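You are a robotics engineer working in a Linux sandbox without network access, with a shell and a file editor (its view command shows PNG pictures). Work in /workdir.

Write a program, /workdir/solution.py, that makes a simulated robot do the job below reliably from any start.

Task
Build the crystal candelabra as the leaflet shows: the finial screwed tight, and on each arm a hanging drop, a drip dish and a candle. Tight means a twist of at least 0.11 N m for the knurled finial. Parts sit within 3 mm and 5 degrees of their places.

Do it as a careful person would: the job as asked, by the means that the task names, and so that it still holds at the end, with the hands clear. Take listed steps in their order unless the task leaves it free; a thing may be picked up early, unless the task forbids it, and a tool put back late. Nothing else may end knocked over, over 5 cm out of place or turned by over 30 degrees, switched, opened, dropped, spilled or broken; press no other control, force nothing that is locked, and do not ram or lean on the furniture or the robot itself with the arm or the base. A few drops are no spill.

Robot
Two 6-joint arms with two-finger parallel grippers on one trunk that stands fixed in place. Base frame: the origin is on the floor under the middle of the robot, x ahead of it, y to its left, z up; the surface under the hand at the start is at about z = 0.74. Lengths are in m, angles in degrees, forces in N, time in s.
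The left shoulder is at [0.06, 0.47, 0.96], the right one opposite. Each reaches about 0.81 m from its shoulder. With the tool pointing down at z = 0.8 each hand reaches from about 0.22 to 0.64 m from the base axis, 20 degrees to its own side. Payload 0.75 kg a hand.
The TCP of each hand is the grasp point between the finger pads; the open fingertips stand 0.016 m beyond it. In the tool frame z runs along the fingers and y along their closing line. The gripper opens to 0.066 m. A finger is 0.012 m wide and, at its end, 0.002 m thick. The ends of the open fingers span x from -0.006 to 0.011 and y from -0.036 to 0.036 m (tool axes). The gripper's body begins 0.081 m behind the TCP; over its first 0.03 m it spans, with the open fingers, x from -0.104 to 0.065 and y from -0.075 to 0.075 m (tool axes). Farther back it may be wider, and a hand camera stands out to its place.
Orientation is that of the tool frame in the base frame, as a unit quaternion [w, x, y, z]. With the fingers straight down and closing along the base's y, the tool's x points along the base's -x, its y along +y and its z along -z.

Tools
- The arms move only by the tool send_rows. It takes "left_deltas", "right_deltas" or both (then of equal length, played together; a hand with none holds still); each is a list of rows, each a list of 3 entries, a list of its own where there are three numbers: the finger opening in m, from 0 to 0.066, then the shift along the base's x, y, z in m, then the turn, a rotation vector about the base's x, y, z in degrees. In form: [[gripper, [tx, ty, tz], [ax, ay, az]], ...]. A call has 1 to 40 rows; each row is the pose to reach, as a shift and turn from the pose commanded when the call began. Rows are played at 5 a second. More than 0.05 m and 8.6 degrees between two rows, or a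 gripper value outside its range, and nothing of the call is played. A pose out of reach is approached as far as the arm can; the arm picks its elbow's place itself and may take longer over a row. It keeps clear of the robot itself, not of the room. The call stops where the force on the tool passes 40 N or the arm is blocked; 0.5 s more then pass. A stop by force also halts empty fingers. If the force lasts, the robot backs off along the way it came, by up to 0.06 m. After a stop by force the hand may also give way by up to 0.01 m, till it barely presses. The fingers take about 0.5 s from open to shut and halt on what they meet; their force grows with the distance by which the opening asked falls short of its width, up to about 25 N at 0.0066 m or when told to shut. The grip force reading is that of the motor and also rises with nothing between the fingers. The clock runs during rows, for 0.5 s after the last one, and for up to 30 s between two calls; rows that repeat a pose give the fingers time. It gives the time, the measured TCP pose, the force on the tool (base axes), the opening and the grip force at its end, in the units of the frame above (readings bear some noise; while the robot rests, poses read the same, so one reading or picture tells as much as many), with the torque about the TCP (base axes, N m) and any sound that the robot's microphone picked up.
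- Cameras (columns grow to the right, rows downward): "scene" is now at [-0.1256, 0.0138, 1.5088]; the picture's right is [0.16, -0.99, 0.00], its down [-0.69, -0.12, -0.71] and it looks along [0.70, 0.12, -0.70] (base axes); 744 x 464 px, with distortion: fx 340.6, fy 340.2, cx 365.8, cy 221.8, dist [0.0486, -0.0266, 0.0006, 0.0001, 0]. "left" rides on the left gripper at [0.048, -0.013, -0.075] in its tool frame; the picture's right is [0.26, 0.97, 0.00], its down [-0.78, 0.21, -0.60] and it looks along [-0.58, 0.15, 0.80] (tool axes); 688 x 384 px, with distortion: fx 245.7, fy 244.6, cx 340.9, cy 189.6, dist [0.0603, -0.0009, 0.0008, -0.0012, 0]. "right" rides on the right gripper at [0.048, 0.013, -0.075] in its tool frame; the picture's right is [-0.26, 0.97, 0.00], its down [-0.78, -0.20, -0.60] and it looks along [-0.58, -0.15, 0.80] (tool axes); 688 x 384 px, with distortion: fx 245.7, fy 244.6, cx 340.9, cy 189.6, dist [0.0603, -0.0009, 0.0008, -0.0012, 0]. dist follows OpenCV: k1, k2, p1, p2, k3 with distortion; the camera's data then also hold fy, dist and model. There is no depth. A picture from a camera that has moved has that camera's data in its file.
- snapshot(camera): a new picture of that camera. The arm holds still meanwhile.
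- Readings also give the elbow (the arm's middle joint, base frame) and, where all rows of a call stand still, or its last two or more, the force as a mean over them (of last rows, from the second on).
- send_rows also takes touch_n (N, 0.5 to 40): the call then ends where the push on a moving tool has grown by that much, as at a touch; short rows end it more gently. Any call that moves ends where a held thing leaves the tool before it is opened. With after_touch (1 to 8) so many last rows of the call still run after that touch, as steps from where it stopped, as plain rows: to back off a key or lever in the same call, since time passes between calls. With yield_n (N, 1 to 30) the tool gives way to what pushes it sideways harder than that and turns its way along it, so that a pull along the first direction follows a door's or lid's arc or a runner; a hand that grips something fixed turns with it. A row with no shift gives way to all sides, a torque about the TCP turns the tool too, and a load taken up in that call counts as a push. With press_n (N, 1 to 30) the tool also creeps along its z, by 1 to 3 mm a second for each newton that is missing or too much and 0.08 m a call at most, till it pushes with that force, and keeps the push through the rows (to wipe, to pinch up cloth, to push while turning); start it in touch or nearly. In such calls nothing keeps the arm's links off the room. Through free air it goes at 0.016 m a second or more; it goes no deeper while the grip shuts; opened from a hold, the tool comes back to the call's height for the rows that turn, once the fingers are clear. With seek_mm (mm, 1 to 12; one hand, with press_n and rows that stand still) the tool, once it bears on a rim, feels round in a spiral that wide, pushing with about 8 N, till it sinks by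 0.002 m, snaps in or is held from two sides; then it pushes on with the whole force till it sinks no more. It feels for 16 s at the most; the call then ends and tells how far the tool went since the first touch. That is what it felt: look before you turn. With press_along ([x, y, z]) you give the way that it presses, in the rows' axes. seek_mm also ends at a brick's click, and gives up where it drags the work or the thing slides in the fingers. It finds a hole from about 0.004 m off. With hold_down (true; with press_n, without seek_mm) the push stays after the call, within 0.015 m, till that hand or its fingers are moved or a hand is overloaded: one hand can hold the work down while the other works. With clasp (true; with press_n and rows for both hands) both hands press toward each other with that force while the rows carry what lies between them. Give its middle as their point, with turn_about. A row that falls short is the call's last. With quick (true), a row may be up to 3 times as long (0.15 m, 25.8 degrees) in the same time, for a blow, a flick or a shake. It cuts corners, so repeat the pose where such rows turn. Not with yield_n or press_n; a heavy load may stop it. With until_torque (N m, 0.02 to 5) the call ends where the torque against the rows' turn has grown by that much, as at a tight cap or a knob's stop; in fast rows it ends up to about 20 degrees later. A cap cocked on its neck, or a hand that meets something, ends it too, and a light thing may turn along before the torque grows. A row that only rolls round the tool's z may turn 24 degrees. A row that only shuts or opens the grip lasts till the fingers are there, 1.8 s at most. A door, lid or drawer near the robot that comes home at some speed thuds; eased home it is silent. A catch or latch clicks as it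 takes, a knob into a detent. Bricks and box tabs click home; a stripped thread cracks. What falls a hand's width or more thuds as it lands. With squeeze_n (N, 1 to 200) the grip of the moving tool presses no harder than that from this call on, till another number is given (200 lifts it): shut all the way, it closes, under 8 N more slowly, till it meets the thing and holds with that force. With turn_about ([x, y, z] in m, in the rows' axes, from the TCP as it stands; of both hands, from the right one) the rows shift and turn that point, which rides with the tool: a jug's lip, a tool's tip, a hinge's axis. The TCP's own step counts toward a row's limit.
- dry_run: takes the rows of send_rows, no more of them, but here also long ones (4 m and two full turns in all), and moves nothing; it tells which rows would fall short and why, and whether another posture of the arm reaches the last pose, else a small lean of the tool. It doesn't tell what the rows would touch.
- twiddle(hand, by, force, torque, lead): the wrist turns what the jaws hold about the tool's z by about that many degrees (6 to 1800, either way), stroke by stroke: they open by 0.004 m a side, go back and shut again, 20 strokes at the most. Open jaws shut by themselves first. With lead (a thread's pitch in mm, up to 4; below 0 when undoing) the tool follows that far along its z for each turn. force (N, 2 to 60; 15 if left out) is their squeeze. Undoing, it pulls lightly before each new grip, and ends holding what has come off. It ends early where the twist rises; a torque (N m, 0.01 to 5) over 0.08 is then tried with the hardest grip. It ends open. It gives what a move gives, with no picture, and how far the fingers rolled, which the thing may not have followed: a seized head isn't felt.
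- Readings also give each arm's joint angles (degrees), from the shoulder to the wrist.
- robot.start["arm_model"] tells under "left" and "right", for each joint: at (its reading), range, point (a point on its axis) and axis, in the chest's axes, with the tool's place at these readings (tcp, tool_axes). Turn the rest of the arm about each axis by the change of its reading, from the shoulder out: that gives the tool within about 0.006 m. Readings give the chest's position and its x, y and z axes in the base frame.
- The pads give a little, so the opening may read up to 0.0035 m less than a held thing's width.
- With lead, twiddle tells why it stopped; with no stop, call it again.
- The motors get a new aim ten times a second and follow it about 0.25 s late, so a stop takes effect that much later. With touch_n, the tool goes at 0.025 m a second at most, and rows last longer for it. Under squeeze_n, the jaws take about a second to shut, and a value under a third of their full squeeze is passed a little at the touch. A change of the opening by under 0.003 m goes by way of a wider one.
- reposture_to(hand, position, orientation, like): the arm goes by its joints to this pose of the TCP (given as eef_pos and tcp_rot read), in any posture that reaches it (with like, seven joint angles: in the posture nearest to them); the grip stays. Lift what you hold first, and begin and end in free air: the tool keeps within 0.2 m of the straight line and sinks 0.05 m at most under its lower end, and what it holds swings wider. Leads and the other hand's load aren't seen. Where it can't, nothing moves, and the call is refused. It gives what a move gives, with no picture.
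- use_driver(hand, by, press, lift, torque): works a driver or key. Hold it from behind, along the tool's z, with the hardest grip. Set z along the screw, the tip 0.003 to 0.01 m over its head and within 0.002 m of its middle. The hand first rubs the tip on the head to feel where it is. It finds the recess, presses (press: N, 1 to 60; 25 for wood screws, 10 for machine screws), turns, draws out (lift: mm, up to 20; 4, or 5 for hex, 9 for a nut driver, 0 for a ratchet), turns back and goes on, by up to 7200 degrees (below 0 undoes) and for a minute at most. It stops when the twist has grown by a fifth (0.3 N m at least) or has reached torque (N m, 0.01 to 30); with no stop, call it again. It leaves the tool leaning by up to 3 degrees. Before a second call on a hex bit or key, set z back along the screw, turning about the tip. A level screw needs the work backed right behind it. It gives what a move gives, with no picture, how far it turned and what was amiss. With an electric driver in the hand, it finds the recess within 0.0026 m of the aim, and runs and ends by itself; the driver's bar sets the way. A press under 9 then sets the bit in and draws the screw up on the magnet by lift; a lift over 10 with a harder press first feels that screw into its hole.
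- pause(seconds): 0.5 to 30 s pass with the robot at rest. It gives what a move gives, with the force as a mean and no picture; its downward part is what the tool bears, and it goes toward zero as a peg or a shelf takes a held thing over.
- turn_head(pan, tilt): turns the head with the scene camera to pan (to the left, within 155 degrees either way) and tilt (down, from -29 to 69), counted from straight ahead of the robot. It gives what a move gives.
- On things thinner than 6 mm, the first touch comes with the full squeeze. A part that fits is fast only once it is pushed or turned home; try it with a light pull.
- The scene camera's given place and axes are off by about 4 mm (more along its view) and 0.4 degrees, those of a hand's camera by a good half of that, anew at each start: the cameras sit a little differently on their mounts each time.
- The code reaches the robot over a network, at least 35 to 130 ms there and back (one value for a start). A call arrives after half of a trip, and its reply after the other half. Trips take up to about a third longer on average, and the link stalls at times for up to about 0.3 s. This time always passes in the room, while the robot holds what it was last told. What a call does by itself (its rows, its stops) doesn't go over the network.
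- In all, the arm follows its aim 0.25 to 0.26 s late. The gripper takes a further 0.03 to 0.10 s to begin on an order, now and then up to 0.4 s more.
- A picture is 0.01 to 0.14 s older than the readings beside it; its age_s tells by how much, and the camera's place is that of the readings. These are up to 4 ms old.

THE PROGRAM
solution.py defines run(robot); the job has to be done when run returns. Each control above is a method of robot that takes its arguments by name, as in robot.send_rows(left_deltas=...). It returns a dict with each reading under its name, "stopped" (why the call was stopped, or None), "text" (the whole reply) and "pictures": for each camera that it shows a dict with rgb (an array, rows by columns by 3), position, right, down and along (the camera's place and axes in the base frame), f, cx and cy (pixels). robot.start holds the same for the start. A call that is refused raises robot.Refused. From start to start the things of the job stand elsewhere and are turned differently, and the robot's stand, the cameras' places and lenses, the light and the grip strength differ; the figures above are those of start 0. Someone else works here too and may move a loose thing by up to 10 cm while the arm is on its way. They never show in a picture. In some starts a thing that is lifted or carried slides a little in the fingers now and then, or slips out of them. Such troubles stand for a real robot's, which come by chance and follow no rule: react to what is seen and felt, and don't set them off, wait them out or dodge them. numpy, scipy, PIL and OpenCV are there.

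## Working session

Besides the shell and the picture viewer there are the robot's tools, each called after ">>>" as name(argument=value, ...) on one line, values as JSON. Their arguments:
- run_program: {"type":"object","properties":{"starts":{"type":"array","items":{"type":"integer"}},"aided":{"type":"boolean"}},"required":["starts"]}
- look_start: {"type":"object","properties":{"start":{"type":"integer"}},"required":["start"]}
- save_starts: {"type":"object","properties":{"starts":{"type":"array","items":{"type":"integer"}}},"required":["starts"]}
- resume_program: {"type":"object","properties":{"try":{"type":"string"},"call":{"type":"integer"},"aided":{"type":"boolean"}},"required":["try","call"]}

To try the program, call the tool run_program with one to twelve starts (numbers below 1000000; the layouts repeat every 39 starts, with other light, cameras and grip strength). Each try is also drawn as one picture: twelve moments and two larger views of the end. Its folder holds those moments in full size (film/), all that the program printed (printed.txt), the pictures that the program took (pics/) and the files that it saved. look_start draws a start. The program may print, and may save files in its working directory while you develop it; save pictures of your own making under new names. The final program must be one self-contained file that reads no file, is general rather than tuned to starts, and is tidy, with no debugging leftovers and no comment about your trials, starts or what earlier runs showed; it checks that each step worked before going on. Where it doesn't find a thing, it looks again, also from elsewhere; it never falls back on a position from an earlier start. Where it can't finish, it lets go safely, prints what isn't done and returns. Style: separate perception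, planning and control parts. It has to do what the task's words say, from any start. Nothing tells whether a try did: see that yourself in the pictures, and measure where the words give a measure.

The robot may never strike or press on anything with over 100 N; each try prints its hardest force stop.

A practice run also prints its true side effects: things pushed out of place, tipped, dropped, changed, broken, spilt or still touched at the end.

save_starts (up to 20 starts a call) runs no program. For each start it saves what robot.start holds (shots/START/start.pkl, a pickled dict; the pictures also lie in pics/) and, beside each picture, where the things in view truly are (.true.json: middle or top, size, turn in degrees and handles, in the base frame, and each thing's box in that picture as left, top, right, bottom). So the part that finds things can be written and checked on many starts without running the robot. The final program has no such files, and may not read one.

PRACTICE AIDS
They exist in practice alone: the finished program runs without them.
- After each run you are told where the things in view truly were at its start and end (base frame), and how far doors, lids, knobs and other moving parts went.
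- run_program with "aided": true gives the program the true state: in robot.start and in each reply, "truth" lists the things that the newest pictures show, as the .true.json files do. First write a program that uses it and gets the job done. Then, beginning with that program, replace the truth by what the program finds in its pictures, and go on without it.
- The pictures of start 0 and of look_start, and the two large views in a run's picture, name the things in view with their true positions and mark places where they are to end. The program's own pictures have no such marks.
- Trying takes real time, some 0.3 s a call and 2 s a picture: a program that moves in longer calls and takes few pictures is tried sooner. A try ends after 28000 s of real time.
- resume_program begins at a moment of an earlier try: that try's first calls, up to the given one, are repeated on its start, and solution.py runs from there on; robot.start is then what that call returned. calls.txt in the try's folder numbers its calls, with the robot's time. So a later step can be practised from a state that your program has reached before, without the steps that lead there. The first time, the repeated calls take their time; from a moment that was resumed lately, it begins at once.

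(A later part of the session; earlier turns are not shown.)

```bash
cd /workdir; cat src/60_control.py; grep -n "^def \|^class " -A1 src/10_geometry.py | grep -v "^--"
```

```text
# ======================================================================================================================
# Control
# ======================================================================================================================


class Setback(Exception):
    """A step did not work out; the job looks again and tries anew."""


def tool_reading(reply, side):
    return pose(reply[f"{side}_eef_pos"], Rotation.from_quat(np.roll(reply[f"{side}_tcp_rot"], -1)).as_matrix())


def posture_reading(reply, side):
    return joints_for(side, tool_reading(reply, side))[0], reply[f"{side}_opening"]


class Friction:
    """Where each joint comes to rest: off its command by a bias, and short of it by a dead band. Learns as it goes."""

    def __init__(self, side):
        self.side, self.learnt = side, np.zeros((6, 2))
        self.covariance = np.tile(np.diag([0.15, 0.06]) ** 2, (6, 1, 1))

    def values(self, joints):
        tool = forward(self.side, joints)
        reach = length((tool[:3, 3] - HAND / 2 * tool[:3, 2] - shoulder(self.side))[:2])
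        bands = np.array([0.17, 0.4 + 1.6 * reach, 0.45, 0.18, 0.27, 0.18])
        return np.array([0, 2.7 * reach, 0.4, 0, 0, 0]) + self.learnt[:, 0], bands * (1 + np.clip(self.learnt[:, 1], -0.4, 0.4))

    def lead(self, joints, directions=0):
        """How far beyond its goal the command must lie for joints that move in these directions."""
        biases, bands = self.values(joints)
        return directions * bands - biases

    def learn(self, joints, directions, leads, travel):
        surprises, bands = leads - self.lead(joints, directions), self.values(joints)[1]
        for joint, band in enumerate(bands):
            self.covariance[joint] += np.diag([0.2 * band, 0.05]) ** 2 * (0.02 + min(travel / 30, 2))
            if directions[joint] and abs(surprises[joint]) < 0.5 + band:
                row = np.array([-1, directions[joint] * band])
                gain = self.covariance[joint] @ row / (row @ self.covariance[joint] @ row + 0.07 ** 2)
                self.learnt[joint] += gain * surprises[joint]
                self.covariance[joint] -= np.outer(gain, row @ self.covariance[joint])


class Hand:
    """Moves one arm along joint paths and to precise frames, and works its gripper."""

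    def __init__(self, rig, side):
        self.rig, self.side, self.limb = rig, side, rig.world.limbs[side]
        self.command, self.opening, self.friction = self.limb.joints, WIDE_OPEN, Friction(side)
        self.grasp, self.width = None, 0.0  # how the fingers last shut on something, and their opening then
        self.troubles = 0  # setbacks with what they hold
        start = rig.robot.start
        rig.world.mount_camera(side, inverse(tool_reading(start, side)) @ given_frame(start["pictures"][side]))

    def play(self, commands, **options):
        """Sends joint commands as rows; returns why the robot stopped, or None."""
        frames, reason = list(forward(self.side, np.array(commands))), None
        while frames and reason is None:
            origin, rows = forward(self.side, self.command), []
            while frames and len(rows) < 40 and (not rows or length(rows[-1][2]) < 140):
                step = difference(frames.pop(0), origin)
                rows.append([float(self.opening), step[:3].tolist(), np.degrees(step[3:]).tolist()])
            reply = self.rig.call("send_rows", **{f"{self.side}_deltas": rows}, **options)
            self.command, reason = commands[-len(frames) - 1], reply["stopped"]
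            if reason is not None or "commanded pose is now" in reply["text"]:
                self.jump(self.limb.joints + self.friction.lead(self.limb.joints))
        return reason

    def jump(self, joints):
        """Goes through free air by an absolute command, after which the command is known for sure."""
        tool = forward(self.side, joints)
        self.rig.call("reposture_to", hand=self.side, position=tool[:3, 3].tolist(), like=np.insert(joints, 2, 0).tolist(),
                      orientation=np.roll(Rotation.from_matrix(tool[:3, :3]).as_quat(), 1).tolist())
        self.command = joints

    def follow(self, path, pace=0.035, free=True):
        """Leads the joints through the postures, at most pace metres a row, allowing for their friction."""
        start = last = self.limb.joints
        commands, directions, runs, lead = [self.command], np.zeros(6), np.zeros(6), self.friction.lead
        for goal in path:
            way = np.where(np.abs(goal - last) > 0.01, np.sign(goal - last), directions)
            if (way != directions).any():
                commands += between(self.side, commands[-1], last + lead(last, 0.8 * way), 0.04)
            runs, directions = np.where(way == directions, runs, 0) + np.abs(goal - last), way
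            commands += between(self.side, last + lead(last, way), goal + lead(goal, way), pace)
            last = goal
        reason = self.play(commands[1:] + commands[-1:] * 2 + [last + lead(last)])
        if reason is not None:
            raise Setback(f"the {self.side} arm stopped: {reason}")
        if free:
            moved = directions * (self.limb.joints - last) + runs > 0.05
            self.friction.learn(last, directions * moved, commands[-1] - self.limb.joints, np.abs(last - start).max())

    def slide(self, tool, pace=0.008, free=True):
        """Moves the true tool along a straight line to this frame."""
        start = self.limb.frame
        step = difference(tool, start)
        count = 1 + int(max(length(step[:3]) / 0.016, length(step[3:]) / 0.1))
        path, room = self.limb.joints_for(np.array([nudged(start, step * k / count) for k in range(1, count + 1)]))
        if room.min() < -3.5 or np.abs(np.diff(np.r_[[self.limb.joints], path], axis=0)).max() > 30:
            raise Setback(f"the {self.side} arm cannot reach along the line")
        self.follow(path, pace, free)

    def miss(self, tool, point=PAD):
        """How far a point of the tool is from where it would be with the tool at that frame."""
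        return apply(self.limb.frame, point) - apply(tool, point)

    def settle(self, tool, tolerance, point=PAD, loose=np.zeros(3)):
        """Brings a point of the tool to its place; errors along the loose direction count less."""
        for _ in range(2):
            error = self.miss(tool, point)
            if length(error - 0.7 * loose * (error @ loose)) < tolerance and length(difference(self.limb.frame, tool)[3:]) < 0.014:
                return
            self.slide(tool)

    def press(self, tools, point, forces):
        """Leads the tool through close-lying frames while a point of its load pushes with a force at each."""
        tools = [turned_about(tool, rotation(np.cross(tool[:3, :3] @ (point - PAD), force) / PAD_STIFFNESS), apply(tool, PAD))
                 for tool, force in zip(tools, forces)]
        path, room = self.limb.joints_for(np.array(tools))
        if room.min() < -3.5 or np.abs(np.diff(np.r_[[self.limb.joints], path], axis=0)).max() > 30:
            raise Setback(f"the {self.side} arm cannot reach along the line")
        aims = path + [strain(self.side, joints, point, force) for joints, force in zip(path, forces)]
        ways = np.clip(np.gradient(np.r_[[self.limb.joints], aims], axis=0)[1:] / 0.04, -1, 1)
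        commands = [aim + self.friction.lead(joints, way) for aim, joints, way in zip(aims, path, ways)]
        steps = zip([self.command] + commands, commands + commands[-1:])
        reason = self.play([row for start, goal in steps for row in between(self.side, start, goal, 0.02)])
        if reason is not None:
            raise Setback(f"the {self.side} arm stopped: {reason}")

    def haul(self, tool, force):
        """Draws a heavy thing toward this tool frame, with a force to spare for its friction; True if the arm stopped."""
        goal, room = self.limb.joints_for(tool)
        if room < -3.5:
            raise Setback(f"the {self.side} arm cannot pull any farther")
        aim = goal + strain(self.side, goal, PAD, force)
        command = aim + self.friction.lead(goal, np.clip((goal - self.limb.joints) / 0.3, -1, 1))
        return self.play(between(self.side, self.command, command, 0.007)) is not None

    def roll(self, degrees, pace=8, **options):
        """Turns the wrist alone, clockwise as the hand sees it; returns why it stopped early, or None."""
        turns = np.linspace(0, degrees * handedness(self.side), int(abs(degrees) / pace) + 2)[1:]
        return self.play(list(self.command + np.outer(turns, np.eye(6)[5])), **options)

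    def rest(self):
        """Takes the pull off the joints, so that nothing springs when the fingers open."""
        self.play(between(self.side, self.command, self.limb.joints + self.friction.lead(self.limb.joints), 0.02))

    def grip(self, opening, **options):
        self.opening = opening
        self.play([self.command] * 2, **options)


def between(side, start, goal, pace):
    """Postures from start to goal, so close that the tool moves at most pace metres and 6 degrees between two."""
    frames = forward(side, np.linspace(start, goal, 9))
    steps = np.array([difference(b, a) for a, b in zip(frames, frames[1:])])
    rows = 8 * max(np.linalg.norm(steps[:, :3], axis=1).max() / pace, np.linalg.norm(steps[:, 3:], axis=1).max() / 0.1,
                   np.abs(goal - start).max() / 80)
    return list(np.linspace(start, goal, int(np.ceil(rows)) + 1)[1:]) or [goal]


class Rig:
    """The robot's calls, with every reading passed on to the world estimate."""

    def __init__(self, robot):
        self.robot = robot
        self.world = World({side: posture_reading(robot.start, side) for side in SIDES})
        self.hands = {side: Hand(self, side) for side in SIDES}

    def call(self, name, **arguments):
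        reply = getattr(self.robot, name)(**arguments)
        self.world.set_postures({side: posture_reading(reply, side) for side in SIDES})
        return reply

    def picture(self, camera):
        data = self.robot.snapshot(camera=camera)["pictures"][camera]
        if camera not in self.world.cameras:
            self.world.mount_camera(camera, given_frame(data))
        return Picture(camera, data, self.world.postures())
11:def unit(v):
12-    v = np.asarray(v, float)
16:def length(v):
17-    return float(np.linalg.norm(v))
20:def rotation(vector):
21-    """The matrix of a rotation vector in radians."""
25:def rotation_vector(matrix):
26-    return Rotation.from_matrix(matrix).as_rotvec()
29:def about(axis, degrees):
30-    return rotation(np.asarray(axis) * np.radians(degrees))
33:def pose(position=(0, 0, 0), turn=np.eye(3)):
34-    """A 4 x 4 frame, or an array of them."""
40:def inverse(frame):
41-    back = np.swapaxes(frame[..., :3, :3], -1, -2)
45:def apply(frame, points):
46-    """Points carried by a frame; an array of frames gives one set of points for each."""
51:def shifted(frame, shift):
52-    return pose(frame[..., :3, 3] + shift, frame[..., :3, :3])
55:def nudged(frame, step):
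56-    """The frame moved by step[:3] and turned about its own origin by step[3:] (radians), both in the parent's axes."""
60:def difference(frame, reference):
61-    """The step that nudges the reference onto the frame."""
65:def turned_about(frame, turn, point):
66-    return pose(point + turn @ (frame[:3, 3] - point), turn @ frame[:3, :3])
69:def angle_between(a, b):
70-    return float(np.degrees(np.arccos(np.clip(unit(a) @ unit(b), -1, 1))))
73:def aligning(a, b):
74-    """The smallest rotation that takes direction a to direction b."""
81:def heading(v):
82-    return float(np.degrees(np.arctan2(v[1], v[0])))
85:def wrapped(degrees, period=360):
86-    return (degrees + period / 2) % period - period / 2
89:def skew(v):
90-    return np.array([[0, -v[2], v[1]], [v[2], 0, -v[0]], [-v[1], v[0], 0]])
93:def sphere_gaps(centres, radii, others, other_radii):
94-    """For each set of spheres, the least gap to one other set."""
99:class Mesh:
100-    """Triangles with outward normals and their edges, from pieces of (vertices in mm, faces, material)."""
120:def skin(rings, material):
121-    """A surface over closed rings of points; the rings run anticlockwise about the way from one to the next."""
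131:def lathe(profile, material, at=(0, 0, 0), sides=24):
132-    """A body turned about z; the profile of (radius, z) goes up the outside."""
140:def slab(profile, material, at=(0, 0, 0), turn=0):
141-    """Like a lathe with a rectangular section; the profile holds (half length, half width, z)."""
146:def box(xs, ys, zs, material):
147-    a, b = (xs[1] - xs[0]) / 2, (ys[1] - ys[0]) / 2
151:def tube(path, radius, material, sides=10):
152-    """A round tube along a path of (x, z) points."""
```

```bash
cd /workdir; cat src/32_world.py
```

```text
# ======================================================================================================================
# Perception: one estimate of the arms' errors, the cameras' mounts and the places of all things
# ======================================================================================================================


def spread_of(shift, turn):
    """A 6 x 6 covariance from standard deviations in mm and degrees, each one value or three."""
    return np.diag(np.r_[np.broadcast_to(shift, 3) * MM, np.radians(np.broadcast_to(turn, 3))] ** 2)


def turned_spread(spread, turn):
    both = np.kron(np.eye(2), turn)
    return both @ spread @ both.T


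def lever(offset):
    """Carries a small shift and turn to a point at that offset."""
    return np.block([[np.eye(3), -skew(offset)], [np.zeros((3, 3)), np.eye(3)]])


@dataclass(eq=False)
class Body:
    """A thing or a camera, placed on its parent: another body, a limb, or the room if None."""
    kind: Kind
    local: np.ndarray
    parent: object = None
    slots: slice = None
    misses: int = 0  # pictures in a row that should have shown it there and did not

    @property
    def frame(self):
        return self.local if self.parent is None else self.parent.frame @ self.local

    @property
    def middle(self):
        return apply(self.frame, self.kind.mesh.middle)

    @property
    def root(self):
        return self.parent.root if isinstance(self.parent, Body) else self.parent or self

    def correct(self, error):
        self.local = nudged(self.local, error)

    def motion(self, point, size):
        """How the estimate's errors shift and turn this body, taken at a point: a 6 x size matrix."""
        rows = np.zeros((6, size)) if self.parent is None else self.parent.motion(point, size)
        axes = np.eye(3) if self.parent is None else self.parent.frame[:3, :3]
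        rows[:, self.slots] = lever(point - self.frame[:3, 3]) @ np.kron(np.eye(2), axes)
        return rows


class Limb:
    """An arm as it truly stands: its readings, the joints' zero errors, its base's shift and a little play."""
    PLAY = spread_of(0.5, 0.15)
    SPREAD = block_diag(np.diag(np.radians([1.0, 0.4, 0.5, 3.2, 1.8, 1.5]) ** 2), 0.005 ** 2 * np.eye(3), PLAY)

    def __init__(self, side, joints, opening):
        self.side, self.joints, self.opening = side, joints, opening
        self.zeros, self.base, self.play, self.slots = np.zeros(6), np.zeros(3), np.zeros(6), None

    @property
    def frame(self):
        return nudged(self.linkage(self.joints)[0], self.play)

    def linkage(self, joints):
        tools, elbows = linkage(self.side, joints + self.zeros)
        return shifted(tools, self.base), elbows + self.base

    def joints_for(self, tools):
        """The readings at which the tool is truly at these frames, and their room to the limits."""
        joints = joints_for(self.side, pose(tools[..., :3, 3] - self.base - self.play[:3],
                                            rotation(-self.play[3:]) @ tools[..., :3, :3]))[0]
        return joints - self.zeros, np.minimum(joint_room(joints - self.zeros), joints[..., 2] - STRETCHED)

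    def spheres(self, joints, opening):
        """The centres and radii of spheres over gripper and forearm, for an array of postures."""
        tools, elbows = self.linkage(joints)
        hand = hand_spheres(opening)
        centres = apply(tools, hand[:, :3])
        forearm = centres[..., -1:, :] + (elbows[..., None, :] - centres[..., -1:, :]) * np.linspace(0.13, 1, 7)[:, None]
        return np.concatenate([centres, forearm], axis=-2), np.r_[hand[:, 3], [0.04] * 7]

    def correct(self, error):
        self.zeros, self.base, self.play = self.zeros + np.degrees(error[:6]), self.base + error[6:9], self.play + error[9:]

    def motion(self, point, size):
        tools = self.linkage(self.joints + np.r_[np.zeros((1, 6)), 0.01 * np.eye(6)])[0]
        by_joint = np.array([difference(tool, tools[0]) for tool in tools[1:]]).T / np.radians(0.01)
        rows = np.zeros((6, size))
        rows[:, self.slots] = lever(point - tools[0, :3, 3]) @ np.c_[by_joint, np.eye(6)[:, :3], np.eye(6)]
        return rows


def finger_mesh(opening, margin=0.0):
    """Both fingers in the tool frame; with a margin, also their knuckles."""
    def section(z):
        x0, x1, y0, y1 = np.array(finger_section(z * MM)) / MM + np.array([-1, 1, -0.4, 1]) * margin
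        return [(x1, y1, z), (x0, y0 + 0.45 * (y1 - y0), z), (x0, y0, z), (x1, y0, z)]
    pieces = [skin([section(-55), section(14.2 + margin), np.mean(section(14.2 + margin), axis=0) + np.zeros((4, 3))], SHADE)]
    if margin:
        pieces.append(box((-20, 26), (4, 35), (-70, -35), SHADE))
    pieces = [(vertices + [0, opening / MM / 2, 0], faces, material) for vertices, faces, material in pieces]
    return Mesh(*pieces, *[(vertices * [1, -1, 1], faces[:, ::-1], material) for vertices, faces, material in pieces])


class World:
    """A Kalman filter over limbs, cameras and things, fed with model fits in pictures."""

    def __init__(self, postures):
        self.covariance = np.zeros((0, 0))
        self.nodes, self.bodies, self.cameras = [], [], {}
        self.limbs = {side: self.enrol(Limb(side, *postures[side]), Limb.SPREAD) for side in SIDES}

    def enrol(self, node, spread):
        node.slots = slice(len(self.covariance), len(self.covariance) + len(spread))
        self.covariance = block_diag(self.covariance, spread)
        self.nodes.append(node)
        return node

    def mount_camera(self, name, local):
        spread = spread_of(4.5, 0.45) if name == "scene" else spread_of(2.0, 0.25)
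        self.cameras[name] = self.enrol(Body(None, local, self.limbs.get(name)), spread)

    def add(self, kind, frame, spread):
        self.bodies.append(self.enrol(Body(kind, frame), spread))
        return self.bodies[-1]

    def remove(self, body):
        for child in [other for other in self.bodies if other.parent is body]:
            self.attach(child, None)
        self.bodies.remove(body)

    def all(self, *kinds):
        return [body for body in self.bodies if body.kind in kinds]

    def missing(self, kind):
        return kind.count - len(self.all(kind))

    def crowded(self, kind, frame):
        """Whether a part at this frame would be inside another part or the table."""
        points = apply(frame, kind.core)
        return points[:, 2].min() < TABLE - 0.005 or any(
            (body.kind.distance(apply(inverse(body.frame), points)) < 0.002).mean() > 0.15 for body in self.all(STAND, *PARTS))

    def floor(self, points):
        """The height of table or board under each point."""
        on_board = [(np.abs(apply(inverse(board.frame), points)[..., :2]) < BOARD_HALF).all(-1)
                    for board in self.all(ARM_BOARD, CANDLE_BOARD)]
        return np.where(np.any(on_board, axis=0), BOARD_TOP, TABLE)

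    def on_the_table(self, points):
        """Whether points are surely over the table: within the reach of both boards, front to back and side to side."""
        corners = [apply(board.frame, board.kind.mesh.vertices)[:, :2] for board in self.all(ARM_BOARD, CANDLE_BOARD)]
        low, high = np.array([each.min(0) for each in corners]), np.array([each.max(0) for each in corners])
        return ((points[..., :2] > (low[:, 0].max(), low[:, 1].min())) & (points[..., :2] < (high[:, 0].min(), high[:, 1].max()))).all(-1)

    def near_the_work(self, points):
        corners = np.concatenate([apply(body.frame, body.kind.mesh.vertices) for body in self.all(STAND, ARM_BOARD, CANDLE_BOARD)])
        return ((points > corners.min(0) - 0.24) & (points < corners.max(0) + 0.24)).all(-1)

    def relative_motion(self, node, reference, point):
        size = len(self.covariance)
        return node.motion(point, size) - (0 if reference is None else reference.motion(point, size))

    def doubt(self, body, reference, point):
        """The standard deviation of a point of the body, as seen from the reference, along its worst direction."""
        rows = self.relative_motion(body, reference, point)[:3]
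        return np.sqrt(np.linalg.eigvalsh(rows @ self.covariance @ rows.T)[-1])

    def fuse(self, rows, information, pull, floor):
        shared = self.covariance @ rows.T
        gain = shared @ np.linalg.inv(np.eye(len(rows)) + information @ (rows @ shared + floor))
        error = gain @ pull
        self.covariance -= gain @ information @ shared.T
        self.covariance = (self.covariance + self.covariance.T) / 2
        for node in self.nodes:
            node.correct(error[node.slots])

    def loosen(self, body, spread):
        """The body may have moved on its parent by that much, in the room's axes and about its middle."""
        axes = np.eye(3) if body.parent is None else body.parent.frame[:3, :3]
        carry = lever(body.frame[:3, 3] - body.middle)
        self.covariance[body.slots, body.slots] += turned_spread(carry @ spread @ carry.T, axes.T)

    @staticmethod
    def slip(body, limb, shift, turn):
        """The spread of a slip in the fingers, given in the tool's axes at the pads, as loosen takes it."""
        carry = lever(body.middle - apply(limb.frame, PAD))
        return carry @ turned_spread(spread_of(shift, turn), limb.frame[:3, :3]) @ carry.T

    def grip(self, limb, body, grasp):
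        """The shutting fingers have drawn the gripped stretch into their middle plane, and now carry the body."""
        self.attach(body, limb)
        self.loosen(body, self.slip(body, limb, [0.6, 2.5, 0.6], [3, 1.5, 2.5]))
        spot, closing = apply(body.frame @ grasp.frame, PAD), limb.frame[:3, 1]
        axis = body.frame[:3, :3] @ grasp.axis
        rows = block_diag(closing, np.cross(axis, closing)) @ self.relative_motion(body, limb, spot)
        information = np.diag([0.0004 ** -2, 0.02 ** -2])
        self.fuse(rows, information, information @ [closing @ (limb.frame[:3, 3] - spot), -closing @ axis], 0)

    def pin(self, body, reference, frame, spread):
        """Takes it as known that the body is at this frame, within a spread in the frame's axes, on the reference."""
        if body.kind.round:
            frame = pose(frame[:3, 3], aligning(body.frame[:3, 2], frame[:3, 2]) @ body.frame[:3, :3])
        information = np.linalg.inv(turned_spread(spread, frame[:3, :3]))
        rows = self.relative_motion(body, reference, body.frame[:3, 3])
        self.fuse(rows, information, information @ difference(frame, body.frame), 0)

    def attach(self, body, parent):
        """From now on the body moves with this parent."""
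        frame, base = body.frame, np.eye(4) if parent is None else parent.frame
        change = np.eye(len(self.covariance))
        change[body.slots] = np.kron(np.eye(2), base[:3, :3].T) @ self.relative_motion(body, parent, frame[:3, 3])
        self.covariance = change @ self.covariance @ change.T
        body.parent, body.local = parent, inverse(base) @ frame

    def set_postures(self, postures):
        """New readings; what was known of an arm's play fades with the way that it has gone."""
        for side, (joints, opening) in postures.items():
            limb = self.limbs[side]
            kept = np.exp(-np.abs(joints - limb.joints).max() / 30)
            play = slice(limb.slots.stop - 6, limb.slots.stop)
            self.covariance[play] *= kept
            self.covariance[:, play] *= kept
            self.covariance[play, play] += (1 - kept ** 2) * Limb.PLAY
            limb.joints, limb.opening, limb.play = joints, opening, kept * limb.play

    def postures(self):
        return {side: (limb.joints, limb.opening) for side, limb in self.limbs.items()}

    def view(self, picture, without=()):
        """The picture with the camera and the things where they are now believed to have been."""
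        camera = self.cameras[picture.camera]
        solids = [(body, body.kind.mesh, body.frame) for body in self.bodies if body not in without]
        balls, frame = [], camera.local
        for side, (joints, opening) in picture.postures.items():
            limb = self.limbs[side]
            tool = limb.frame if np.array_equal(joints, limb.joints) else limb.linkage(joints)[0]
            if camera.parent is limb:
                frame = tool @ camera.local
                solids.append((limb, finger_mesh(opening, 1.2), tool))
            else:
                balls.append(np.c_[limb.spheres(joints, opening)])
        return View(picture, frame, solids, np.concatenate(balls))

    def measure(self, view, body, slack=np.zeros((6, 6))):
        """Fits a body that may have moved by the slack, and learns from a sound fit. Returns the fit and whether it was."""
        camera = self.cameras[view.picture.camera]
        view.frame, view.to_camera = camera.frame, inverse(camera.frame)
        sight = body.middle - view.frame[:3, 3]
        floor = turned_spread(spread_of(length(sight) * np.array([0.8, 0.8, 2.5]), 0.012 / body.kind.mesh.radius),
                              aligning(Z, sight))
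        rows = self.relative_motion(body, camera, body.middle)
        spread = rows @ self.covariance @ rows.T + 4 * floor
        fit = fit_model(body.kind, body.frame, spread + slack, [view], body)
        sound = (fit is not None and fit.support > 0.45 and fit.colour > 0.55 and fit.surprise < 30
                 and fit.points * fit.support > min(4 * fit.doubt, 40))
        if sound:
            if fit.step @ fit.information @ np.linalg.solve(np.eye(6) + spread @ fit.information, fit.step) > 12:
                self.loosen(body, slack)
            self.fuse(rows, fit.information, fit.pull, floor + np.diag((0.03 * fit.step) ** 2))
            view.screens[body] = view.facets(body.kind.mesh, body.frame)
        return fit, sound

    def observe(self, picture, slacks={}):
        """Learns from a fresh picture: from the things that show most first, and from those with a slack last."""
        view, seen = self.view(picture), {}
        shown = {body: len(view.outline(body.kind.mesh, body.frame, body, 1)) for body in self.bodies if body in view.screens
                 and (picture.camera == "scene" or length(body.middle - view.frame[:3, 3]) - body.kind.mesh.radius < 0.35)}
        for body in sorted(shown, key=lambda body: (body in slacks, -shown[body])):
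            fit, sound = self.measure(view, body, slacks.get(body, np.zeros((6, 6))))
            if not sound and body in slacks:
                fit, sound = self.measure(view, body, 12 * slacks[body])
            if sound:
                body.misses, seen[body] = 0, fit
            elif fit is not None and fit.points > 25 and fit.support * fit.colour < 0.3:
                body.misses += 1
        return seen

    def observe_fingers(self, picture):
        """The fingers' outline tells where the camera sits on its hand."""
        camera = self.cameras[picture.camera]
        fingers = Kind("fingers", finger_mesh(camera.parent.opening), round=False)
        knuckles = [(None, Mesh(box((-20, 26), (-80, 80), (-70, -33), SHADE)), camera.parent.frame)]
        rows = self.relative_motion(camera.parent, camera, apply(camera.parent.frame, fingers.mesh.middle))
        floor = spread_of(0.4, 0.2)
        fit = fit_model(fingers, camera.parent.frame, rows @ self.covariance @ rows.T + floor,
                        [View(picture, camera.frame, knuckles)], fingers)
        if fit is not None and fit.support > 0.35:
            self.fuse(rows, fit.information, fit.pull, floor)
        return fit
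```

```bash
cd /workdir; cat src/40_finding.py; cat dev/tail.py; cat dev/dry.py; cat dev/feas2.py
```

```text
# ======================================================================================================================
# Perception: finding things
# ======================================================================================================================

LAYERS = TABLE + CELL * np.arange(0.5, 42)


def find_boards(view):
    """The two blue boards, as (kind, frame); the one with more blocks in the right places is the candle board."""
    warmth = view.picture.warmth
    blue = ramp(np.percentile(warmth, 1) - warmth, -0.2, -0.1)
    plan = view.from_above(blue, BOARD_TOP) > 0.5
    count, labels, stats, _ = cv2.connectedComponentsWithStats(ndimage.binary_opening(plan, iterations=2).astype(np.uint8))
    frames = []
    for label in 1 + np.argsort(-stats[1:, cv2.CC_STAT_AREA])[:2]:
        corners = cv2.boxPoints(cv2.minAreaRect(np.argwhere(labels == label).astype(np.float32))) * CELL + PLAN_CORNER
        short, long = sorted([corners[1] - corners[0], corners[2] - corners[1]], key=length)
        if abs(length(short) - 0.24) < 0.05 and abs(length(long) - 0.32) < 0.06:
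            frames.append(pose((*corners.mean(0), TABLE), about(Z, wrapped(heading(long), 180) - 90)))
    if len(frames) < 2:
        return []
    blocks = np.array([holder[:3, 3] + 0.015 * Z for kind in (DROP, CANDLE) for holder in HOLDERS[kind]])
    frames.sort(key=lambda frame: sample(blue, view.pixels(apply(frame, blocks))[None]).mean())
    return list(zip((CANDLE_BOARD, ARM_BOARD), frames))


def find_stand(view):
    """The place on the table where the stand's outline matches best."""
    steps = np.array(list(itertools.product(*[np.arange(-0.05, 0.05, 0.004)] * 2, [0])))
    options = []
    for x, y in itertools.product(np.arange(0.3, 0.71, 0.1), np.arange(-0.4, 0.51, 0.1)):
        line = view.outline(STAND.mesh, pose((x, y, TABLE)))
        if len(line) > 30:
            places = steps + (x, y, TABLE)
            scores = view.likeness(line, view.pixels(places[:, None] + line.points)) / len(line)
            options.append((scores.max(), places[scores.argmax()]))
    return pose(max(options, key=lambda option: option[0])[1])


def socket_turn(views, stand):
    """By how much the stand must be turned for its sockets to lie on the dark spots of the hub, and how dark they are."""
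    turns = np.arange(-60, 60, 2.0)
    spots = np.concatenate([apply(socket, np.outer([-0.003, 0, 0.003], X)) for socket in SOCKETS])
    points = apply(stand.frame @ pose(turn=turns_about(2, turns)), spots)
    darkness = np.zeros(len(turns))
    for view in views:
        pixels = view.pixels(points)
        depths = apply(view.to_camera, points)[..., 2]
        seen = view.picture.shows(pixels) & ~view.hidden(pixels.reshape(-1, 2), depths.ravel(), np.zeros((0, 3, 3)),
                                                         stand).reshape(depths.shape)
        if seen.mean() > 0.5:
            light = sample(view.picture.lab[..., 0], pixels)
            darkness += (seen * (1 - light / np.median(light[seen]))).mean(1)
    return turns[darkness.argmax()], darkness.max()


def arms_turn(view, stand, arms):
    """By how much the stand must be turned for the arms on it to match the picture."""
    def score(turn):
        frames = [stand.frame @ pose(turn=about(Z, turn)) @ arm.local for arm in arms]
        lines = [view.outline(ARM.mesh, frame, arm) for frame, arm in zip(frames, arms)]
        return sum(view.likeness(line, line.pixels[None])[0] for line in lines if len(line))
    half = 60 if len(arms) == 3 else 180
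    return max(np.arange(-half, half, 2.0), key=score)


class Search:
    """Finds loose parts: colours in several pictures vote for cells over the table, and edges decide on the poses."""

    def __init__(self, world, pictures):
        self.world, self.views = world, [world.view(picture) for picture in pictures]
        self.free = [view.picture.valid.astype(np.uint8) for view in self.views]
        for view, free in zip(self.views, self.free):
            pixels = np.moveaxis(np.indices(free.shape)[::-1], 0, -1)
            free[(pixels - view.picture.centre) / view.picture.focal @ view.frame[2, :2] > -view.frame[2, 2]] = 0
            for screen in view.screens.values():
                self.explain(free, *screen)
            for ball in view.balls[view.balls[:, 2] > 0.02]:
                cv2.circle(free, view.picture.project(ball[:3]).astype(int).tolist(),
                           int(view.picture.focal[0] * ball[3] / ball[2]), 0, -1)

    @staticmethod
    def explain(free, facets, materials):
        """Takes the pixels of a known thing out of the vote; parts may lie on the boards."""
        for corners in np.rint(np.clip(facets[materials != BLUE, :, :2], -3e4, 3e4)).astype(np.int32):
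            cv2.fillConvexPoly(free, corners, 0)

    def votes(self, material):
        """For each cell, from -1 to 1, how well the pictures agree that it holds an unknown thing of this material."""
        total = np.zeros((len(LAYERS),) + PLAN_SHAPE + (2,), np.float32)
        for view, free in zip(self.views, self.free):
            cue = view.picture.likely(material)
            image = np.dstack([2 * cue - 1, np.ones_like(cue)]) * cv2.erode(free, np.ones((3, 3), np.uint8))[..., None]
            for layer, height in zip(total, LAYERS):
                layer += view.from_above(image, height)
        return total[..., 0] / (total[..., 1] + 1.2)

    def spots(self, votes, most=8):
        """The middles of the densest clusters of votes."""
        cells = np.pad(np.maximum(votes - 0.15, 0), [(0, -size % 3) for size in votes.shape])
        density = ndimage.gaussian_filter(cells.reshape(-1, 3, cells.shape[1] // 3, 3, cells.shape[2] // 3, 3).mean((1, 3, 5)), 0.7)
        peaks = np.argwhere((density == ndimage.maximum_filter(density, 3)) & (density > 0.012))
        peaks = peaks[np.argsort(-density[tuple(peaks.T)])]
        places = np.roll(3 * peaks + 1, -1, axis=1) * CELL + (*PLAN_CORNER, LAYERS[0])
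        return places[self.world.near_the_work(places)][:most]

    def proposals(self, kind):
        """Poses that put the part's body into the votes, the best first."""
        votes = self.votes(kind.material)
        spots, core, random = self.spots(votes), kind.core, np.random.default_rng(0)
        if not len(spots):
            return []

        def score(frames):
            points = apply(frames, core)
            cells = np.rint((points - (*PLAN_CORNER, LAYERS[0])) / CELL).astype(int)
            cells = np.clip(np.roll(cells, 1, axis=-1), 0, np.array(votes.shape) - 1)
            return np.where(points[..., 2] < TABLE - 0.002, -1, votes[tuple(np.moveaxis(cells, -1, 0))]).mean(-1)

        def rested(frames):
            """Round parts come to lie on what is under them."""
            points = apply(frames, kind.shell)
            return shifted(frames, np.multiply.outer((self.world.floor(points) - points[..., 2]).max(-1), Z)) if kind.round else frames

        turns = kind.resting_turns
        thickest = core[(np.linalg.norm(core - core[:, None], axis=-1) < 0.016).sum(1).argmax()]
        frames = rested(pose(spots[:, None] - turns @ thickest, turns).reshape(-1, 4, 4))
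        frames = distinct(kind, frames[np.argsort(-score(frames))[:400]], 0.012, 40)
        for size in np.geomspace(1, 0.2, 10):
            steps = random.normal(size=(len(frames), 30, 6)) * size * np.r_[[0.005] * 3, kind.wobble]
            steps[:, 0] = 0
            spins = Rotation.from_rotvec(steps[..., 3:].reshape(-1, 3)).as_matrix().reshape(len(frames), -1, 3, 3)
            turns = spins @ frames[:, None, :3, :3]
            middles = apply(frames, kind.mesh.middle[None])
            trials = rested(pose(middles + steps[..., :3] - turns @ kind.mesh.middle, turns))
            frames = trials[np.arange(len(frames)), score(trials).argmax(1)]
        scores = score(frames)
        order = np.argsort(-scores)
        return list(distinct(kind, frames[order[scores[order] > -0.15]], 0.012, 10))

    def verdict(self, kind, guess, spread):
        """The fit from this guess in the nearest views, and its merit from 0 to 1."""
        middle = apply(guess, kind.mesh.middle)
        views = [view for view in self.views if view.picture.shows(view.pixels(middle))]
        fit = fit_model(kind, guess, spread, sorted(views, key=lambda view: length(view.frame[:3, 3] - middle))[:5])
        if fit is None:
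            return 0, None
        points = apply(fit.frame, kind.shell)
        afloat = ramp(abs((points[:, 2] - self.world.floor(points)).min()), 0.003, 0.008)
        odd = afloat + kind.round * (fit.frame[2, 2] < -0.7)
        return fit.support * fit.colour ** 0.7 * fit.points / (fit.points + 5) * 0.85 ** odd, fit

    def accept(self, kind, fit):
        body = self.world.add(kind, fit.frame, spread_of(0.01, 0.01))
        self.world.loosen(body, spread_of(2.5, 0.06 / kind.mesh.radius) + 4 * np.linalg.inv(
            fit.information + np.linalg.inv(spread_of(5, 5))))
        for view, free in zip(self.views, self.free):
            if view.may_show(kind.mesh, fit.frame):
                view.screens[body] = view.facets(kind.mesh, fit.frame)
                self.explain(free, *view.screens[body])

    def in_holders(self, kind):
        for board in self.world.all(ARM_BOARD if kind is ARM else CANDLE_BOARD):
            for holder in HOLDERS[kind]:
                merit, fit = self.verdict(kind, board.frame @ holder, spread_of([2, 2, 1], 2))
                if merit > 0.4 and self.world.missing(kind) and not self.world.crowded(kind, fit.frame):
                    self.accept(kind, fit)

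    def anywhere(self, kind, enough):
        """Takes the fits that explain the most edges first, and tries again with what is left."""
        wanted = None
        while 0 < self.world.missing(kind) != wanted:
            wanted = self.world.missing(kind)
            verdicts = [self.verdict(kind, guess, spread_of(2.5, 0.15 / kind.mesh.radius)) for guess in self.proposals(kind)]
            for _, fit in sorted([((merit - 0.4) * fit.points ** 0.3, fit) for merit, fit in verdicts if merit > enough],
                                 key=lambda verdict: -verdict[0]):
                if self.world.missing(kind) and not self.world.crowded(kind, fit.frame):
                    self.accept(kind, fit)

    def unexplained(self):
        """Spots that have the colour of a missing part."""
        materials = {kind.material for kind in PARTS if self.world.missing(kind)}
        return [spot for material in sorted(materials) for spot in self.spots(self.votes(material), 3)]

    def run(self, enough):
        for kind in HOLDERS:
            if self.world.missing(kind):
                self.in_holders(kind)
        for kind in (ARM, COLUMN, DISH, FINIAL, DROP, CANDLE):
            self.anywhere(kind, enough)


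def distinct(kind, frames, apart, most):
    """The frames, without those that put the part much where an earlier one does."""
    marks = apply(frames, kind.mesh.middle + kind.mesh.radius * (np.array([Z, -Z]) if kind.round else np.r_[np.eye(3), [-X]]))
    chosen, free = [], np.ones(len(frames), bool)
    while free.any() and len(chosen) < most:
        chosen.append(free.argmax())
        free &= np.linalg.norm(marks - marks[chosen[-1]], axis=-1).max(1) > apart
    return frames[chosen]


# ---- development only ----
import pickle, time, traceback, sys, io, os, functools
_LOG = open("log.txt", "w") if "OFFLINE" not in globals() else sys.stdout
np.set_printoptions(precision=1, suppress=True, linewidth=200)
def LOG(*a):
    print(f"[{REC.count if REC else 0}]", *a, file=_LOG, flush=True)
REC = None
MAXCALLS, MAXWALL = 900, 3000
class Rec:
    def __init__(s, r, count=0):
        s._r = r; s.start = r.start; s.Refused = r.Refused; s.count = count; s.file = open("calls.pkl", "wb"); s.last = r.start
        pickle.dump(("start", {"count": count}, r.start), s.file); s.truth = {}; s.first = count; s.t0 = time.time()
    def __getattr__(s, n):
        def f(**k):
            s.count += 1
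            if s.count - s.first > MAXCALLS or time.time() - s.t0 > MAXWALL: raise TimeoutError('budget')
            try: out = getattr(s._r, n)(**k)
            except s.Refused as e:
                LOG("REFUSED", n, e); pickle.dump((n, k, str(e)), s.file); raise
            slim = dict(out); slim["pictures"] = {c: {a: b for a, b in d.items() if a != "rgb"} for c, d in (out.get("pictures") or {}).items()}
            pickle.dump((n, k, slim), s.file); s.file.flush()
            if n != "snapshot": s.last = out
            if out.get("truth"): s.truth = out["truth"]
            if out.get("stopped"): LOG("stopped:", out["stopped"])
            for line in out.get("text", "").splitlines():
                if "sound" in line.lower() or "heard" in line.lower(): LOG("SOUND", line[:200])
            return out
        return f
class _P(pickle.Pickler):
    def persistent_id(s, o):
        if o is REC: return "REC"
        if isinstance(o, Picture): return "None"
        if isinstance(o, (Kind, type)):
            for n, v in globals().items():
                if v is o and (isinstance(o, Kind) or o.__module__ == __name__) and n[0].isupper(): return n
class _U(pickle.Unpickler):
    def persistent_load(s, n): return globals().get(n)
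def mm(v): return (np.asarray(v) * 1e3).round(1).tolist()
def short(b): return f"{b.kind.name.replace('candle board', 'CB').replace('arm board', 'AB')[:4]}{b.slots.start // 6}"
def brief(a):
    if isinstance(a, Hand): return a.side
    if isinstance(a, Body): return short(a)
    if isinstance(a, Kind): return a.name
    if isinstance(a, Choice): return f"<{a.limb.side} c{a.cost:.1f} w{a.grasp.width*1e3:.0f} h{a.grasp.handicap} lean{angle_between(a.grasp.frame[:3, 2], -Z):.0f} tool{angle_between(a.tool[:3, 2], -Z):.0f} at{a.tool[:3, 3].round(3).tolist()}>"
    if isinstance(a, list) and a and isinstance(a[0], Choice): return brief(a[0])
    if isinstance(a, list) and a and isinstance(a[0], Body): return str([short(b) for b in a])
    return ""
def traced(cls, *names):
    for n in names:
        def w(self, *a, _f=getattr(cls, n), _n=n, **k):
            LOG(">", _n, *[brief(x) for x in a], f"cpu{time.process_time():.0f}"); return _f(self, *a, **k)
        setattr(cls, n, w)
def after(cls, n):
    def deco(g):
        f = getattr(cls, n)
        def w(self, *a, **k):
            out = f(self, *a, **k); g(self, out, *a); return out
        setattr(cls, n, w)
    return deco
traced(Skills, "take", "close_in", "put", "insert", "screw", "pass_on", "slide_stand", "set_down", "hunt", "release", "find_stand_again", "inspect")
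_FITS = []
@after(World, "measure")
def _(w, out, view, body, *a):
    fit, sound = out
    if fit is not None and (sound or fit.points > 25):
        _FITS.append(f"{'' if sound else '!'}{short(body)}:{fit.support*100:.0f}" + (f"/c{fit.colour*100:.0f}/s{fit.surprise:.0f}/n{fit.points}" if not sound else f"({length(fit.step[:3])*1e3:.1f},{np.degrees(length(fit.step[3:])):.0f})" if length(fit.step[:3]) > 0.001 or isinstance(body.parent, Limb) else ""))
@after(World, "observe")
def _(w, out, picture, *a):
    LOG("  look", picture.camera, *_FITS); _FITS.clear()
    if "HOOK" in globals(): HOOK(w, picture)
@after(Search, "accept")
def _(s, out, kind, fit):
    LOG("  found", short(s.world.bodies[-1]), apply(fit.frame, kind.mesh.middle).round(3).tolist(), f"tilt{angle_between(fit.frame[:3, 2], Z):.0f} s{fit.support:.2f} c{fit.colour:.2f} n{fit.points}")
@after(Hand, "slide")
def _(h, out, tool, *a):
    e = difference(h.limb.frame, tool); LOG("  slide err", mm(e[:3]), f"{np.degrees(length(e[3:])):.1f}deg F", REC.last.get(h.side + "_wrist_force"))
@after(Hand, "haul")
def _(h, out, tool, force):
    LOG("  haul", force, "lag", mm(difference(forward(h.side, h.command - h.friction.lead(h.limb.joints)), forward(h.side, h.limb.joints))[:3]), "at", mm(h.limb.frame[:3, 3]), "F", REC.last.get(h.side + "_wrist_force"), "open", mm(h.limb.opening))
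@after(Hand, "grip")
def _(h, out, opening):
    LOG("  grip", mm(opening), "->", mm(h.limb.opening), REC.last.get(h.side + "_grasp_force"))
@after(Planner, "stand_goal")
def _(p, out, stand):
    LOG("stand at", mm(stand.frame[:2, 3]), "goal", None if out is None else mm(out[:2, 3]))
_seated = Skills.seated
def _s(body, seat):
    e = inverse(seat.frame) @ body.frame
    LOG("  seated?", short(body), mm(e[:3, 3]), "tilt", np.degrees(rotation_vector(aligning(Z, e[:3, 2]) if body.kind.round else e[:3, :3])).round(1).tolist(), "misses", body.misses); return _seated(body, seat)
Skills.seated = staticmethod(_s)
_init = Setback.__init__
JOB = None
_job_init = Job.__init__
def _j(job, *a):
    global JOB
    _job_init(job, *a); JOB = job
Job.__init__ = _j
def _i(s, *a):
    LOG("SETBACK", *a); _init(s, *a)
    if "OFFLINE" not in globals() and JOB is not None:
        os.makedirs("ck", exist_ok=True); _P(open(f"ck/s{REC.count}.pkl", "wb")).dump(JOB)
Setback.__init__ = _i
def print(*a, _p=print, **k):
    if "file" in k: _p(*a, **k)
_stock = Job.take_stock
def _t(job):
    if "OFFLINE" not in globals():
        os.makedirs("ck", exist_ok=True); _P(open(f"ck/{REC.count}.pkl", "wb")).dump(job); LOG("checkpoint")
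    _stock(job)
Job.take_stock = _t
RESUME, UNTIL = None, None
def steps(job):
    if not job.seats: job.bring_stand_near()
    for kind in PARTS:
        if kind is UNTIL: break
        job.tighten() if kind is FINIAL else job.mount(kind)
def run(robot):
    global REC, JOB
    REC = Rec(robot, RESUME[1] if RESUME else 0)
    job = None
    try:
        if RESUME: job = JOB = _U(open(f"/workdir/runs/{RESUME[0]}/ck/{RESUME[1]}.pkl", "rb")).load()
        else:
            job = Job(REC); job.prepare(); _t(job)
        steps(job)
        end = "ok"
    except Exception as e:
        LOG(traceback.format_exc()); end = repr(e)[:100]
    LOG("END", end, f"cpu{time.process_time():.0f}"); sys.stdout.write(end + "\n")
def truth_of(name): return [(t["centre"], t["yaw"], t["tilt"]) for t in REC.truth if name in t["name"]]
@after(Hand, "roll")
def _(h, out, degrees, *a):
    LOG("  roll", round(degrees), "q7", round(h.limb.joints[5], 1), "T", REC.last.get(h.side + "_torque"), "F", REC.last.get(h.side + "_wrist_force"), "open", mm(h.limb.opening), truth_of("finial"))
@after(Hand, "press")
def _(h, out, tools, *a):
    e = difference(h.limb.frame, tools[-1]); LOG("  press err", mm(e[:3]), f"{np.degrees(length(e[3:])):.1f}deg F", REC.last.get(h.side + "_wrist_force"))
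@after(Skills, "watch")
def _(s, out, hand, p):
    e = inverse(p.seat.frame) @ p.body.frame
    LOG("  WATCH", short(p.body), "" if out else "UNSEEN", "offset", mm(p.offset), "depth", mm(p.depth), "tilt", np.degrees(rotation_vector(aligning(Z, e[:3, 2]) if p.body.kind.round else e[:3, :3])).round(1).tolist())
"""python dev/dry.py S1 S2 ... [-v]: kinematic smoke test (perfect perception, no physics) of the whole job"""
import sys; sys.path.insert(0,'/workdir/dev')
OFFLINE=True
from lib import all_truth,truth_frame as _tf,NAMES as _N
import glob,json
for _f in sorted(glob.glob('/workdir/src/[0-9]*.py'))+['/workdir/dev/tail.py']: exec(compile(open(_f).read(),_f,'exec'))
VERB='-v' in sys.argv
EV=[]
_L=LOG
def LOG(*a):
    if a[0] in ('>','SETBACK'): EV.append(a)
    if VERB: _L(*a)
KN={k.name:k for k in (STAND,ARM_BOARD,CANDLE_BOARD)+PARTS}
class R:
    count=0; last={}; truth={}
def _init(rig,robot):
    rig.world=World({k:(parked(k),0.066) for k in SIDES}); rig.hands={}
    for side in SIDES:
        h=Hand.__new__(Hand); h.rig,h.side,h.limb=rig,side,rig.world.limbs[side]
        h.friction=Friction(side); h.friction.values=lambda j:(np.zeros(6),np.full(6,1e-4)); h.command,h.opening,h.grasp,h.width,h.troubles=h.limb.joints,WIDE_OPEN,None,0.0,0
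        rig.hands[side]=h
        rig.world.mount_camera(side,pose((0.048,0.013*handedness(side),-0.075),np.array([[-0.26*handedness(side),0.97,0],[-0.78,-0.2*handedness(side),-0.6],[-0.58,-0.15*handedness(side),0.8]]).T))
Rig.__init__=_init
ROWS=[0]
def _play(h,commands,**o):
    REC.count+=1+len(commands)//41; ROWS[0]+=len(commands)
    F=forward(h.side,np.array([h.command]+list(commands)))
    for a,b in zip(F,F[1:]):
        d=difference(b,a); assert length(d[:3])<0.05 and np.degrees(length(d[3:]))<8.6,('row',d)
    h.command=h.limb.joints=commands[-1]
    if h.opening>0: h.limb.opening=h.opening
    elif h.limb.opening>WIDTH[0] and h.rig.world and not getattr(h,'shut',0): h.limb.opening=WIDTH[0]-0.001
    h.shut=h.opening==0
    if o.get('until_torque') and h.rig.world.all(FINIAL)[0].local[2,3]<0.2243: return 'torque'
Hand.play=_play
WIDTH=[0.02]
_ci=Skills.close_in
def ci(s,hand,body,choice):
    WIDTH[0]=choice.grasp.width; _ci(s,hand,body,choice)
Skills.close_in=ci
def _press(h,tools,point,forces,_p=Hand.press):
    _p(h,tools,point,forces)
    entering=len(tools)==37
    h.command=h.limb.joints=h.limb.joints_for(shifted(tools[-1],unit(forces[-1])*0.0025*entering))[0]
Hand.press=_press
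Hand.haul=lambda h,tool,force:h.play(between(h.side,h.command,h.limb.joints_for(tool)[0],0.007)) is not None
def _pic(rig,c): REC.count+=1
Rig.picture=_pic
World.observe=lambda w,p,s={}:{b:None for b in w.bodies}
Skills.find_turn=lambda s,stand,p:s.cover()
def prepare(job,s):
    w=job.world
    for t in all_truth(s):
        if t['name'] in _N:
            k,F=_tf(t); w.add(KN[k.name],F,spread_of(1,1))
    up=[b for b in w.all(ARM) if angle_between(b.frame[:3,2],Z)<8 and b.frame[2,3]>0.78]
    if not w.all(ARM_BOARD):
        d=pickle.load(open(f'/workdir/shots/{s}/start.pkl','rb'))['pictures']['scene']
        B=find_boards(View(Picture('scene',d,{}),given_frame(d)))
        if B: w.add(ARM_BOARD,max([f for k,f in B],key=lambda f:f[1,3]),spread_of(1,1))
    if not w.all(CANDLE_BOARD):
        c,d=w.all(CANDLE),w.all(DROP); yv=np.mean([b.middle for b in c],0)-np.mean([b.middle for b in d],0)
        R=about(Z,heading(yv)-90); p=np.mean([b.middle for b in c],0)-0.1*R[:,1]; w.add(CANDLE_BOARD,pose((p[0],p[1],TABLE),R),spread_of(1,1))
    if not w.all(ARM_BOARD):
        opts=[pose(b.frame[:3,3],about(Z,heading(b.frame[:3,0])))@inverse(pose(h[:3,3])) for b in up for h in HOLDERS[ARM]]
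        F=min(opts,key=lambda F:abs(F[0,3]-w.all(CANDLE_BOARD)[0].frame[0,3])); F[2,3]=TABLE; w.add(ARM_BOARD,F,spread_of(1,1))
    for b in w.all(DISH):
        if 5<angle_between(b.frame[:3,2],Z)<60:
            Fs=[turned_about(b.frame,about(Z,a),b.middle) for a in range(0,360,5)]
            def pen(F):
                P=apply(F,DISH.surface[0][::20]); return np.maximum(w.floor(P)-P[:,2],0).sum()
            b.local=min(Fs,key=pen)
    for side in SIDES: job.skills.room.cover(w.limbs[side].spheres(w.limbs[side].joints,0.066)[0])
    job.skills.cover()
    return [k.name for k in PARTS+(ARM_BOARD,CANDLE_BOARD) if w.missing(k)]
def hunt(s,p): raise RuntimeError('hunt')
Skills.hunt=hunt
import builtins
def dry(s):
    global REC
    REC=R(); EV.clear(); ROWS[0]=0; t0=time.process_time()
    job=Job(None); miss=prepare(job,s)
    for k in PARTS: k._c=getattr(k,'_c',k.count); k.count=k._c
    try:
        job.bring_stand_near()
        for kind in PARTS:
            try: job.tighten() if kind is FINIAL else job.mount(kind)
            except RuntimeError:
                if kind is ARM: raise
        if hasattr(job,'finish'): job.finish()
        end='ok'
    except Exception as e: end=traceback.format_exc()[-700:] if not isinstance(e,Setback) else repr(e)
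    n=lambda w:sum(e[1]==w for e in EV)
    builtins.print(s,end,'missing',miss,'calls',REC.count,'rows',ROWS[0],'pass',n('pass_on'),'down',n('set_down'),'slide',n('slide_stand'),'cpu%.0f'%(time.process_time()-t0),[e[1] for e in EV if e[0]=='SETBACK'][:6],flush=True)
    return job
if __name__=='__main__':
    for s in [int(a) for a in sys.argv[1:] if a[0]!='-']: dry(s)
"""planning-only feasibility of each stage"""
import sys; sys.path.insert(0,'/workdir/dev'); A=sys.argv[1:]; sys.argv=['x']
exec(open('/workdir/dev/dry.py').read().replace("__name__=='__main__'","0"))
p=builtins.print
def staged(s,until=None,report=True):
    global REC
    REC=R(); job=Job(None); prepare(job,s); P=job.planner; w=job.world; S=job.stand; out=[f'{s}: stand {(S.frame[:2,3]*1e3).round().tolist()}']
    goal=P.stand_goal(S)
    if goal is not None:
        ob=P.in_the_way(S,goal); out.append(f'-> {(goal[:2,3]*1e3).round().tolist()} way{[b.kind.name for b in ob]}')
        for b in ob:
            if not P.best_picks([b],[]): out.append('NOPICK')
            w.remove(b)
        if until is STAND: return job,goal
        if not P.stand_holds(S,goal): out.append('NOHOLD')
        S.local=goal; job.skills.cover()
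    for kind in PARTS:
        if kind is until: return job
        bases=[S] if kind in (COLUMN,FINIAL) else w.all(ARM)
        seats=job.seats[kind]=[Seat(kind,S,k) for k in SOCKETS] if kind is ARM else [Seat(kind,b,SEATS[kind]) for b in bases]
        for seat in seats:
            loose=[b for b in w.all(kind) if b.parent is None]
            if loose:
                opts=[(min([c.cost for l in w.limbs.values() for c in P.pickings(l,b)]),b) for b in loose] if report else [(0,loose[0])]
                c,b=min(opts,key=lambda o:o[0])
                if c>4: out.append(f'{kind.name}{(b.middle*1e3).round().tolist()}t{angle_between(b.frame[:3,2],Z):.0f}:{c:.1f}')
            else: b=w.add(kind,np.eye(4),spread_of(1,1))
            b.parent,b.local=seat.base,seat.local; seat.part=b
    p(*out,flush=True)
if __name__=='__main__' and A:
    for s in A: staged(int(s))
```

```bash
cd /workdir; rm -rf /tmp/src_before7; cp -r src /tmp/src_before7; cat dev/ed.py; cat dev/why.py; cat dev/mont.py; ls shots/0 shots/0/pics; ls runs | tail -12
```

```text
def edit(f,*pairs):
    f='/workdir/'+f; s=open(f).read()
    for a,b in pairs:
        if isinstance(a,tuple):
            i=s.index(a[0]); j=s.index(a[1],i) if a[1] else len(s); s=s[:i]+b+s[j:]
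        else:
            assert s.count(a)==1,(f,a,s.count(a)); s=s.replace(a,b)
    open(f,'w').write(s)
import sys; sys.path.insert(0,'/workdir/dev'); B=sys.argv[1:]; sys.argv=['x']
exec(open('/workdir/dev/feas2.py').read())
def why(job,b,n=2):
    P=job.planner; w=job.world; rows=[]
    for l in w.limbs.values():
        for g in b.kind.grasps:
            T=b.frame@b.kind.spins@g.frame
            J,room=l.joints_for(np.array([T,backed(T,0.025),backed(T,STANDOFF),shifted(T,LIFT*Z)]))
            for k in np.flatnonzero(room.min(0)>-3):
                C,Rr=l.spheres(J[:,k],g.opening); G={}
                for o in w.bodies:
                    if o is not b:
                        d=o.kind.distance(apply(inverse(o.frame),C.reshape(-1,3))).reshape(4,-1)-Rr; G[short(o)]=(d.min(),np.unravel_index(d.argmin(),d.shape))
                d=P.room.distance(C.reshape(-1,3)).reshape(4,-1)-Rr; G['room']=(d.min(),np.unravel_index(d.argmin(),d.shape))
                who=min(G,key=lambda k:G[k][0])
                rows.append((min(G[who][0]*1e3,3*room[:,k].min()),f"{l.side[0]} lean{angle_between(T[k,:3,2],-Z):.0f} room{room[:,k].round().astype(int).tolist()} {who} {G[who][0]*1e3:.0f} st{G[who][1][0]} sph{G[who][1][1]-len(Rr)}"))
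    p(b.kind.name,(b.middle*1e3).round().astype(int).tolist(),' | '.join(r[1] for r in sorted(rows,reverse=True)[:n]))
if B:
  for a in B:
    s,k=a.split(':'); kind=KN[k]; job=staged(int(s),kind,False)
    for b in job.world.all(kind):
        if not np.isfinite(min(c.cost for l in job.world.limbs.values() for c in job.planner.pickings(l,b))): p(s,end=' '); why(job,b)
import sys,cv2,numpy as np
def mont(ims,cols,out='/tmp/a.png',scale=1.0):
    ims=[cv2.resize(i,None,fx=scale,fy=scale,interpolation=cv2.INTER_AREA if scale<1 else cv2.INTER_CUBIC) for i in ims]
    h=max(i.shape[0] for i in ims); w=max(i.shape[1] for i in ims)
    rows=(len(ims)+cols-1)//cols
    M=np.zeros((rows*h,cols*w,3),np.uint8)
    for k,i in enumerate(ims): M[k//cols*h:k//cols*h+i.shape[0],k%cols*w:k%cols*w+i.shape[1]]=i
    cv2.imwrite(out,M)
if __name__=='__main__':
    cols=int(sys.argv[1]); sc=float(sys.argv[2]); rot=sys.argv[3]=='r'
    ims=[]
    for f in sys.argv[4:]:
        i=cv2.imread(f)
        if rot and 'scene' not in f: i=i[::-1,::-1].copy()
        cv2.putText(i,f.split('/')[-1][:-4],(3,14),0,0.5,(0,255,0),1); ims.append(i)
    mont(ims,cols,scale=sc)
shots/0:
pics
start.pkl

shots/0/pics:
000_left.json
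000_left.png
000_left.true.json
000_right.json
000_right.png
000_right.true.json
000_scene.json
000_scene.png
000_scene.true.json
020_start26
020_start30
021_start11
021_start13
021_start19
021_start2
021_start25
021_start26
021_start3
021_start33
021_start4
021_start9
```

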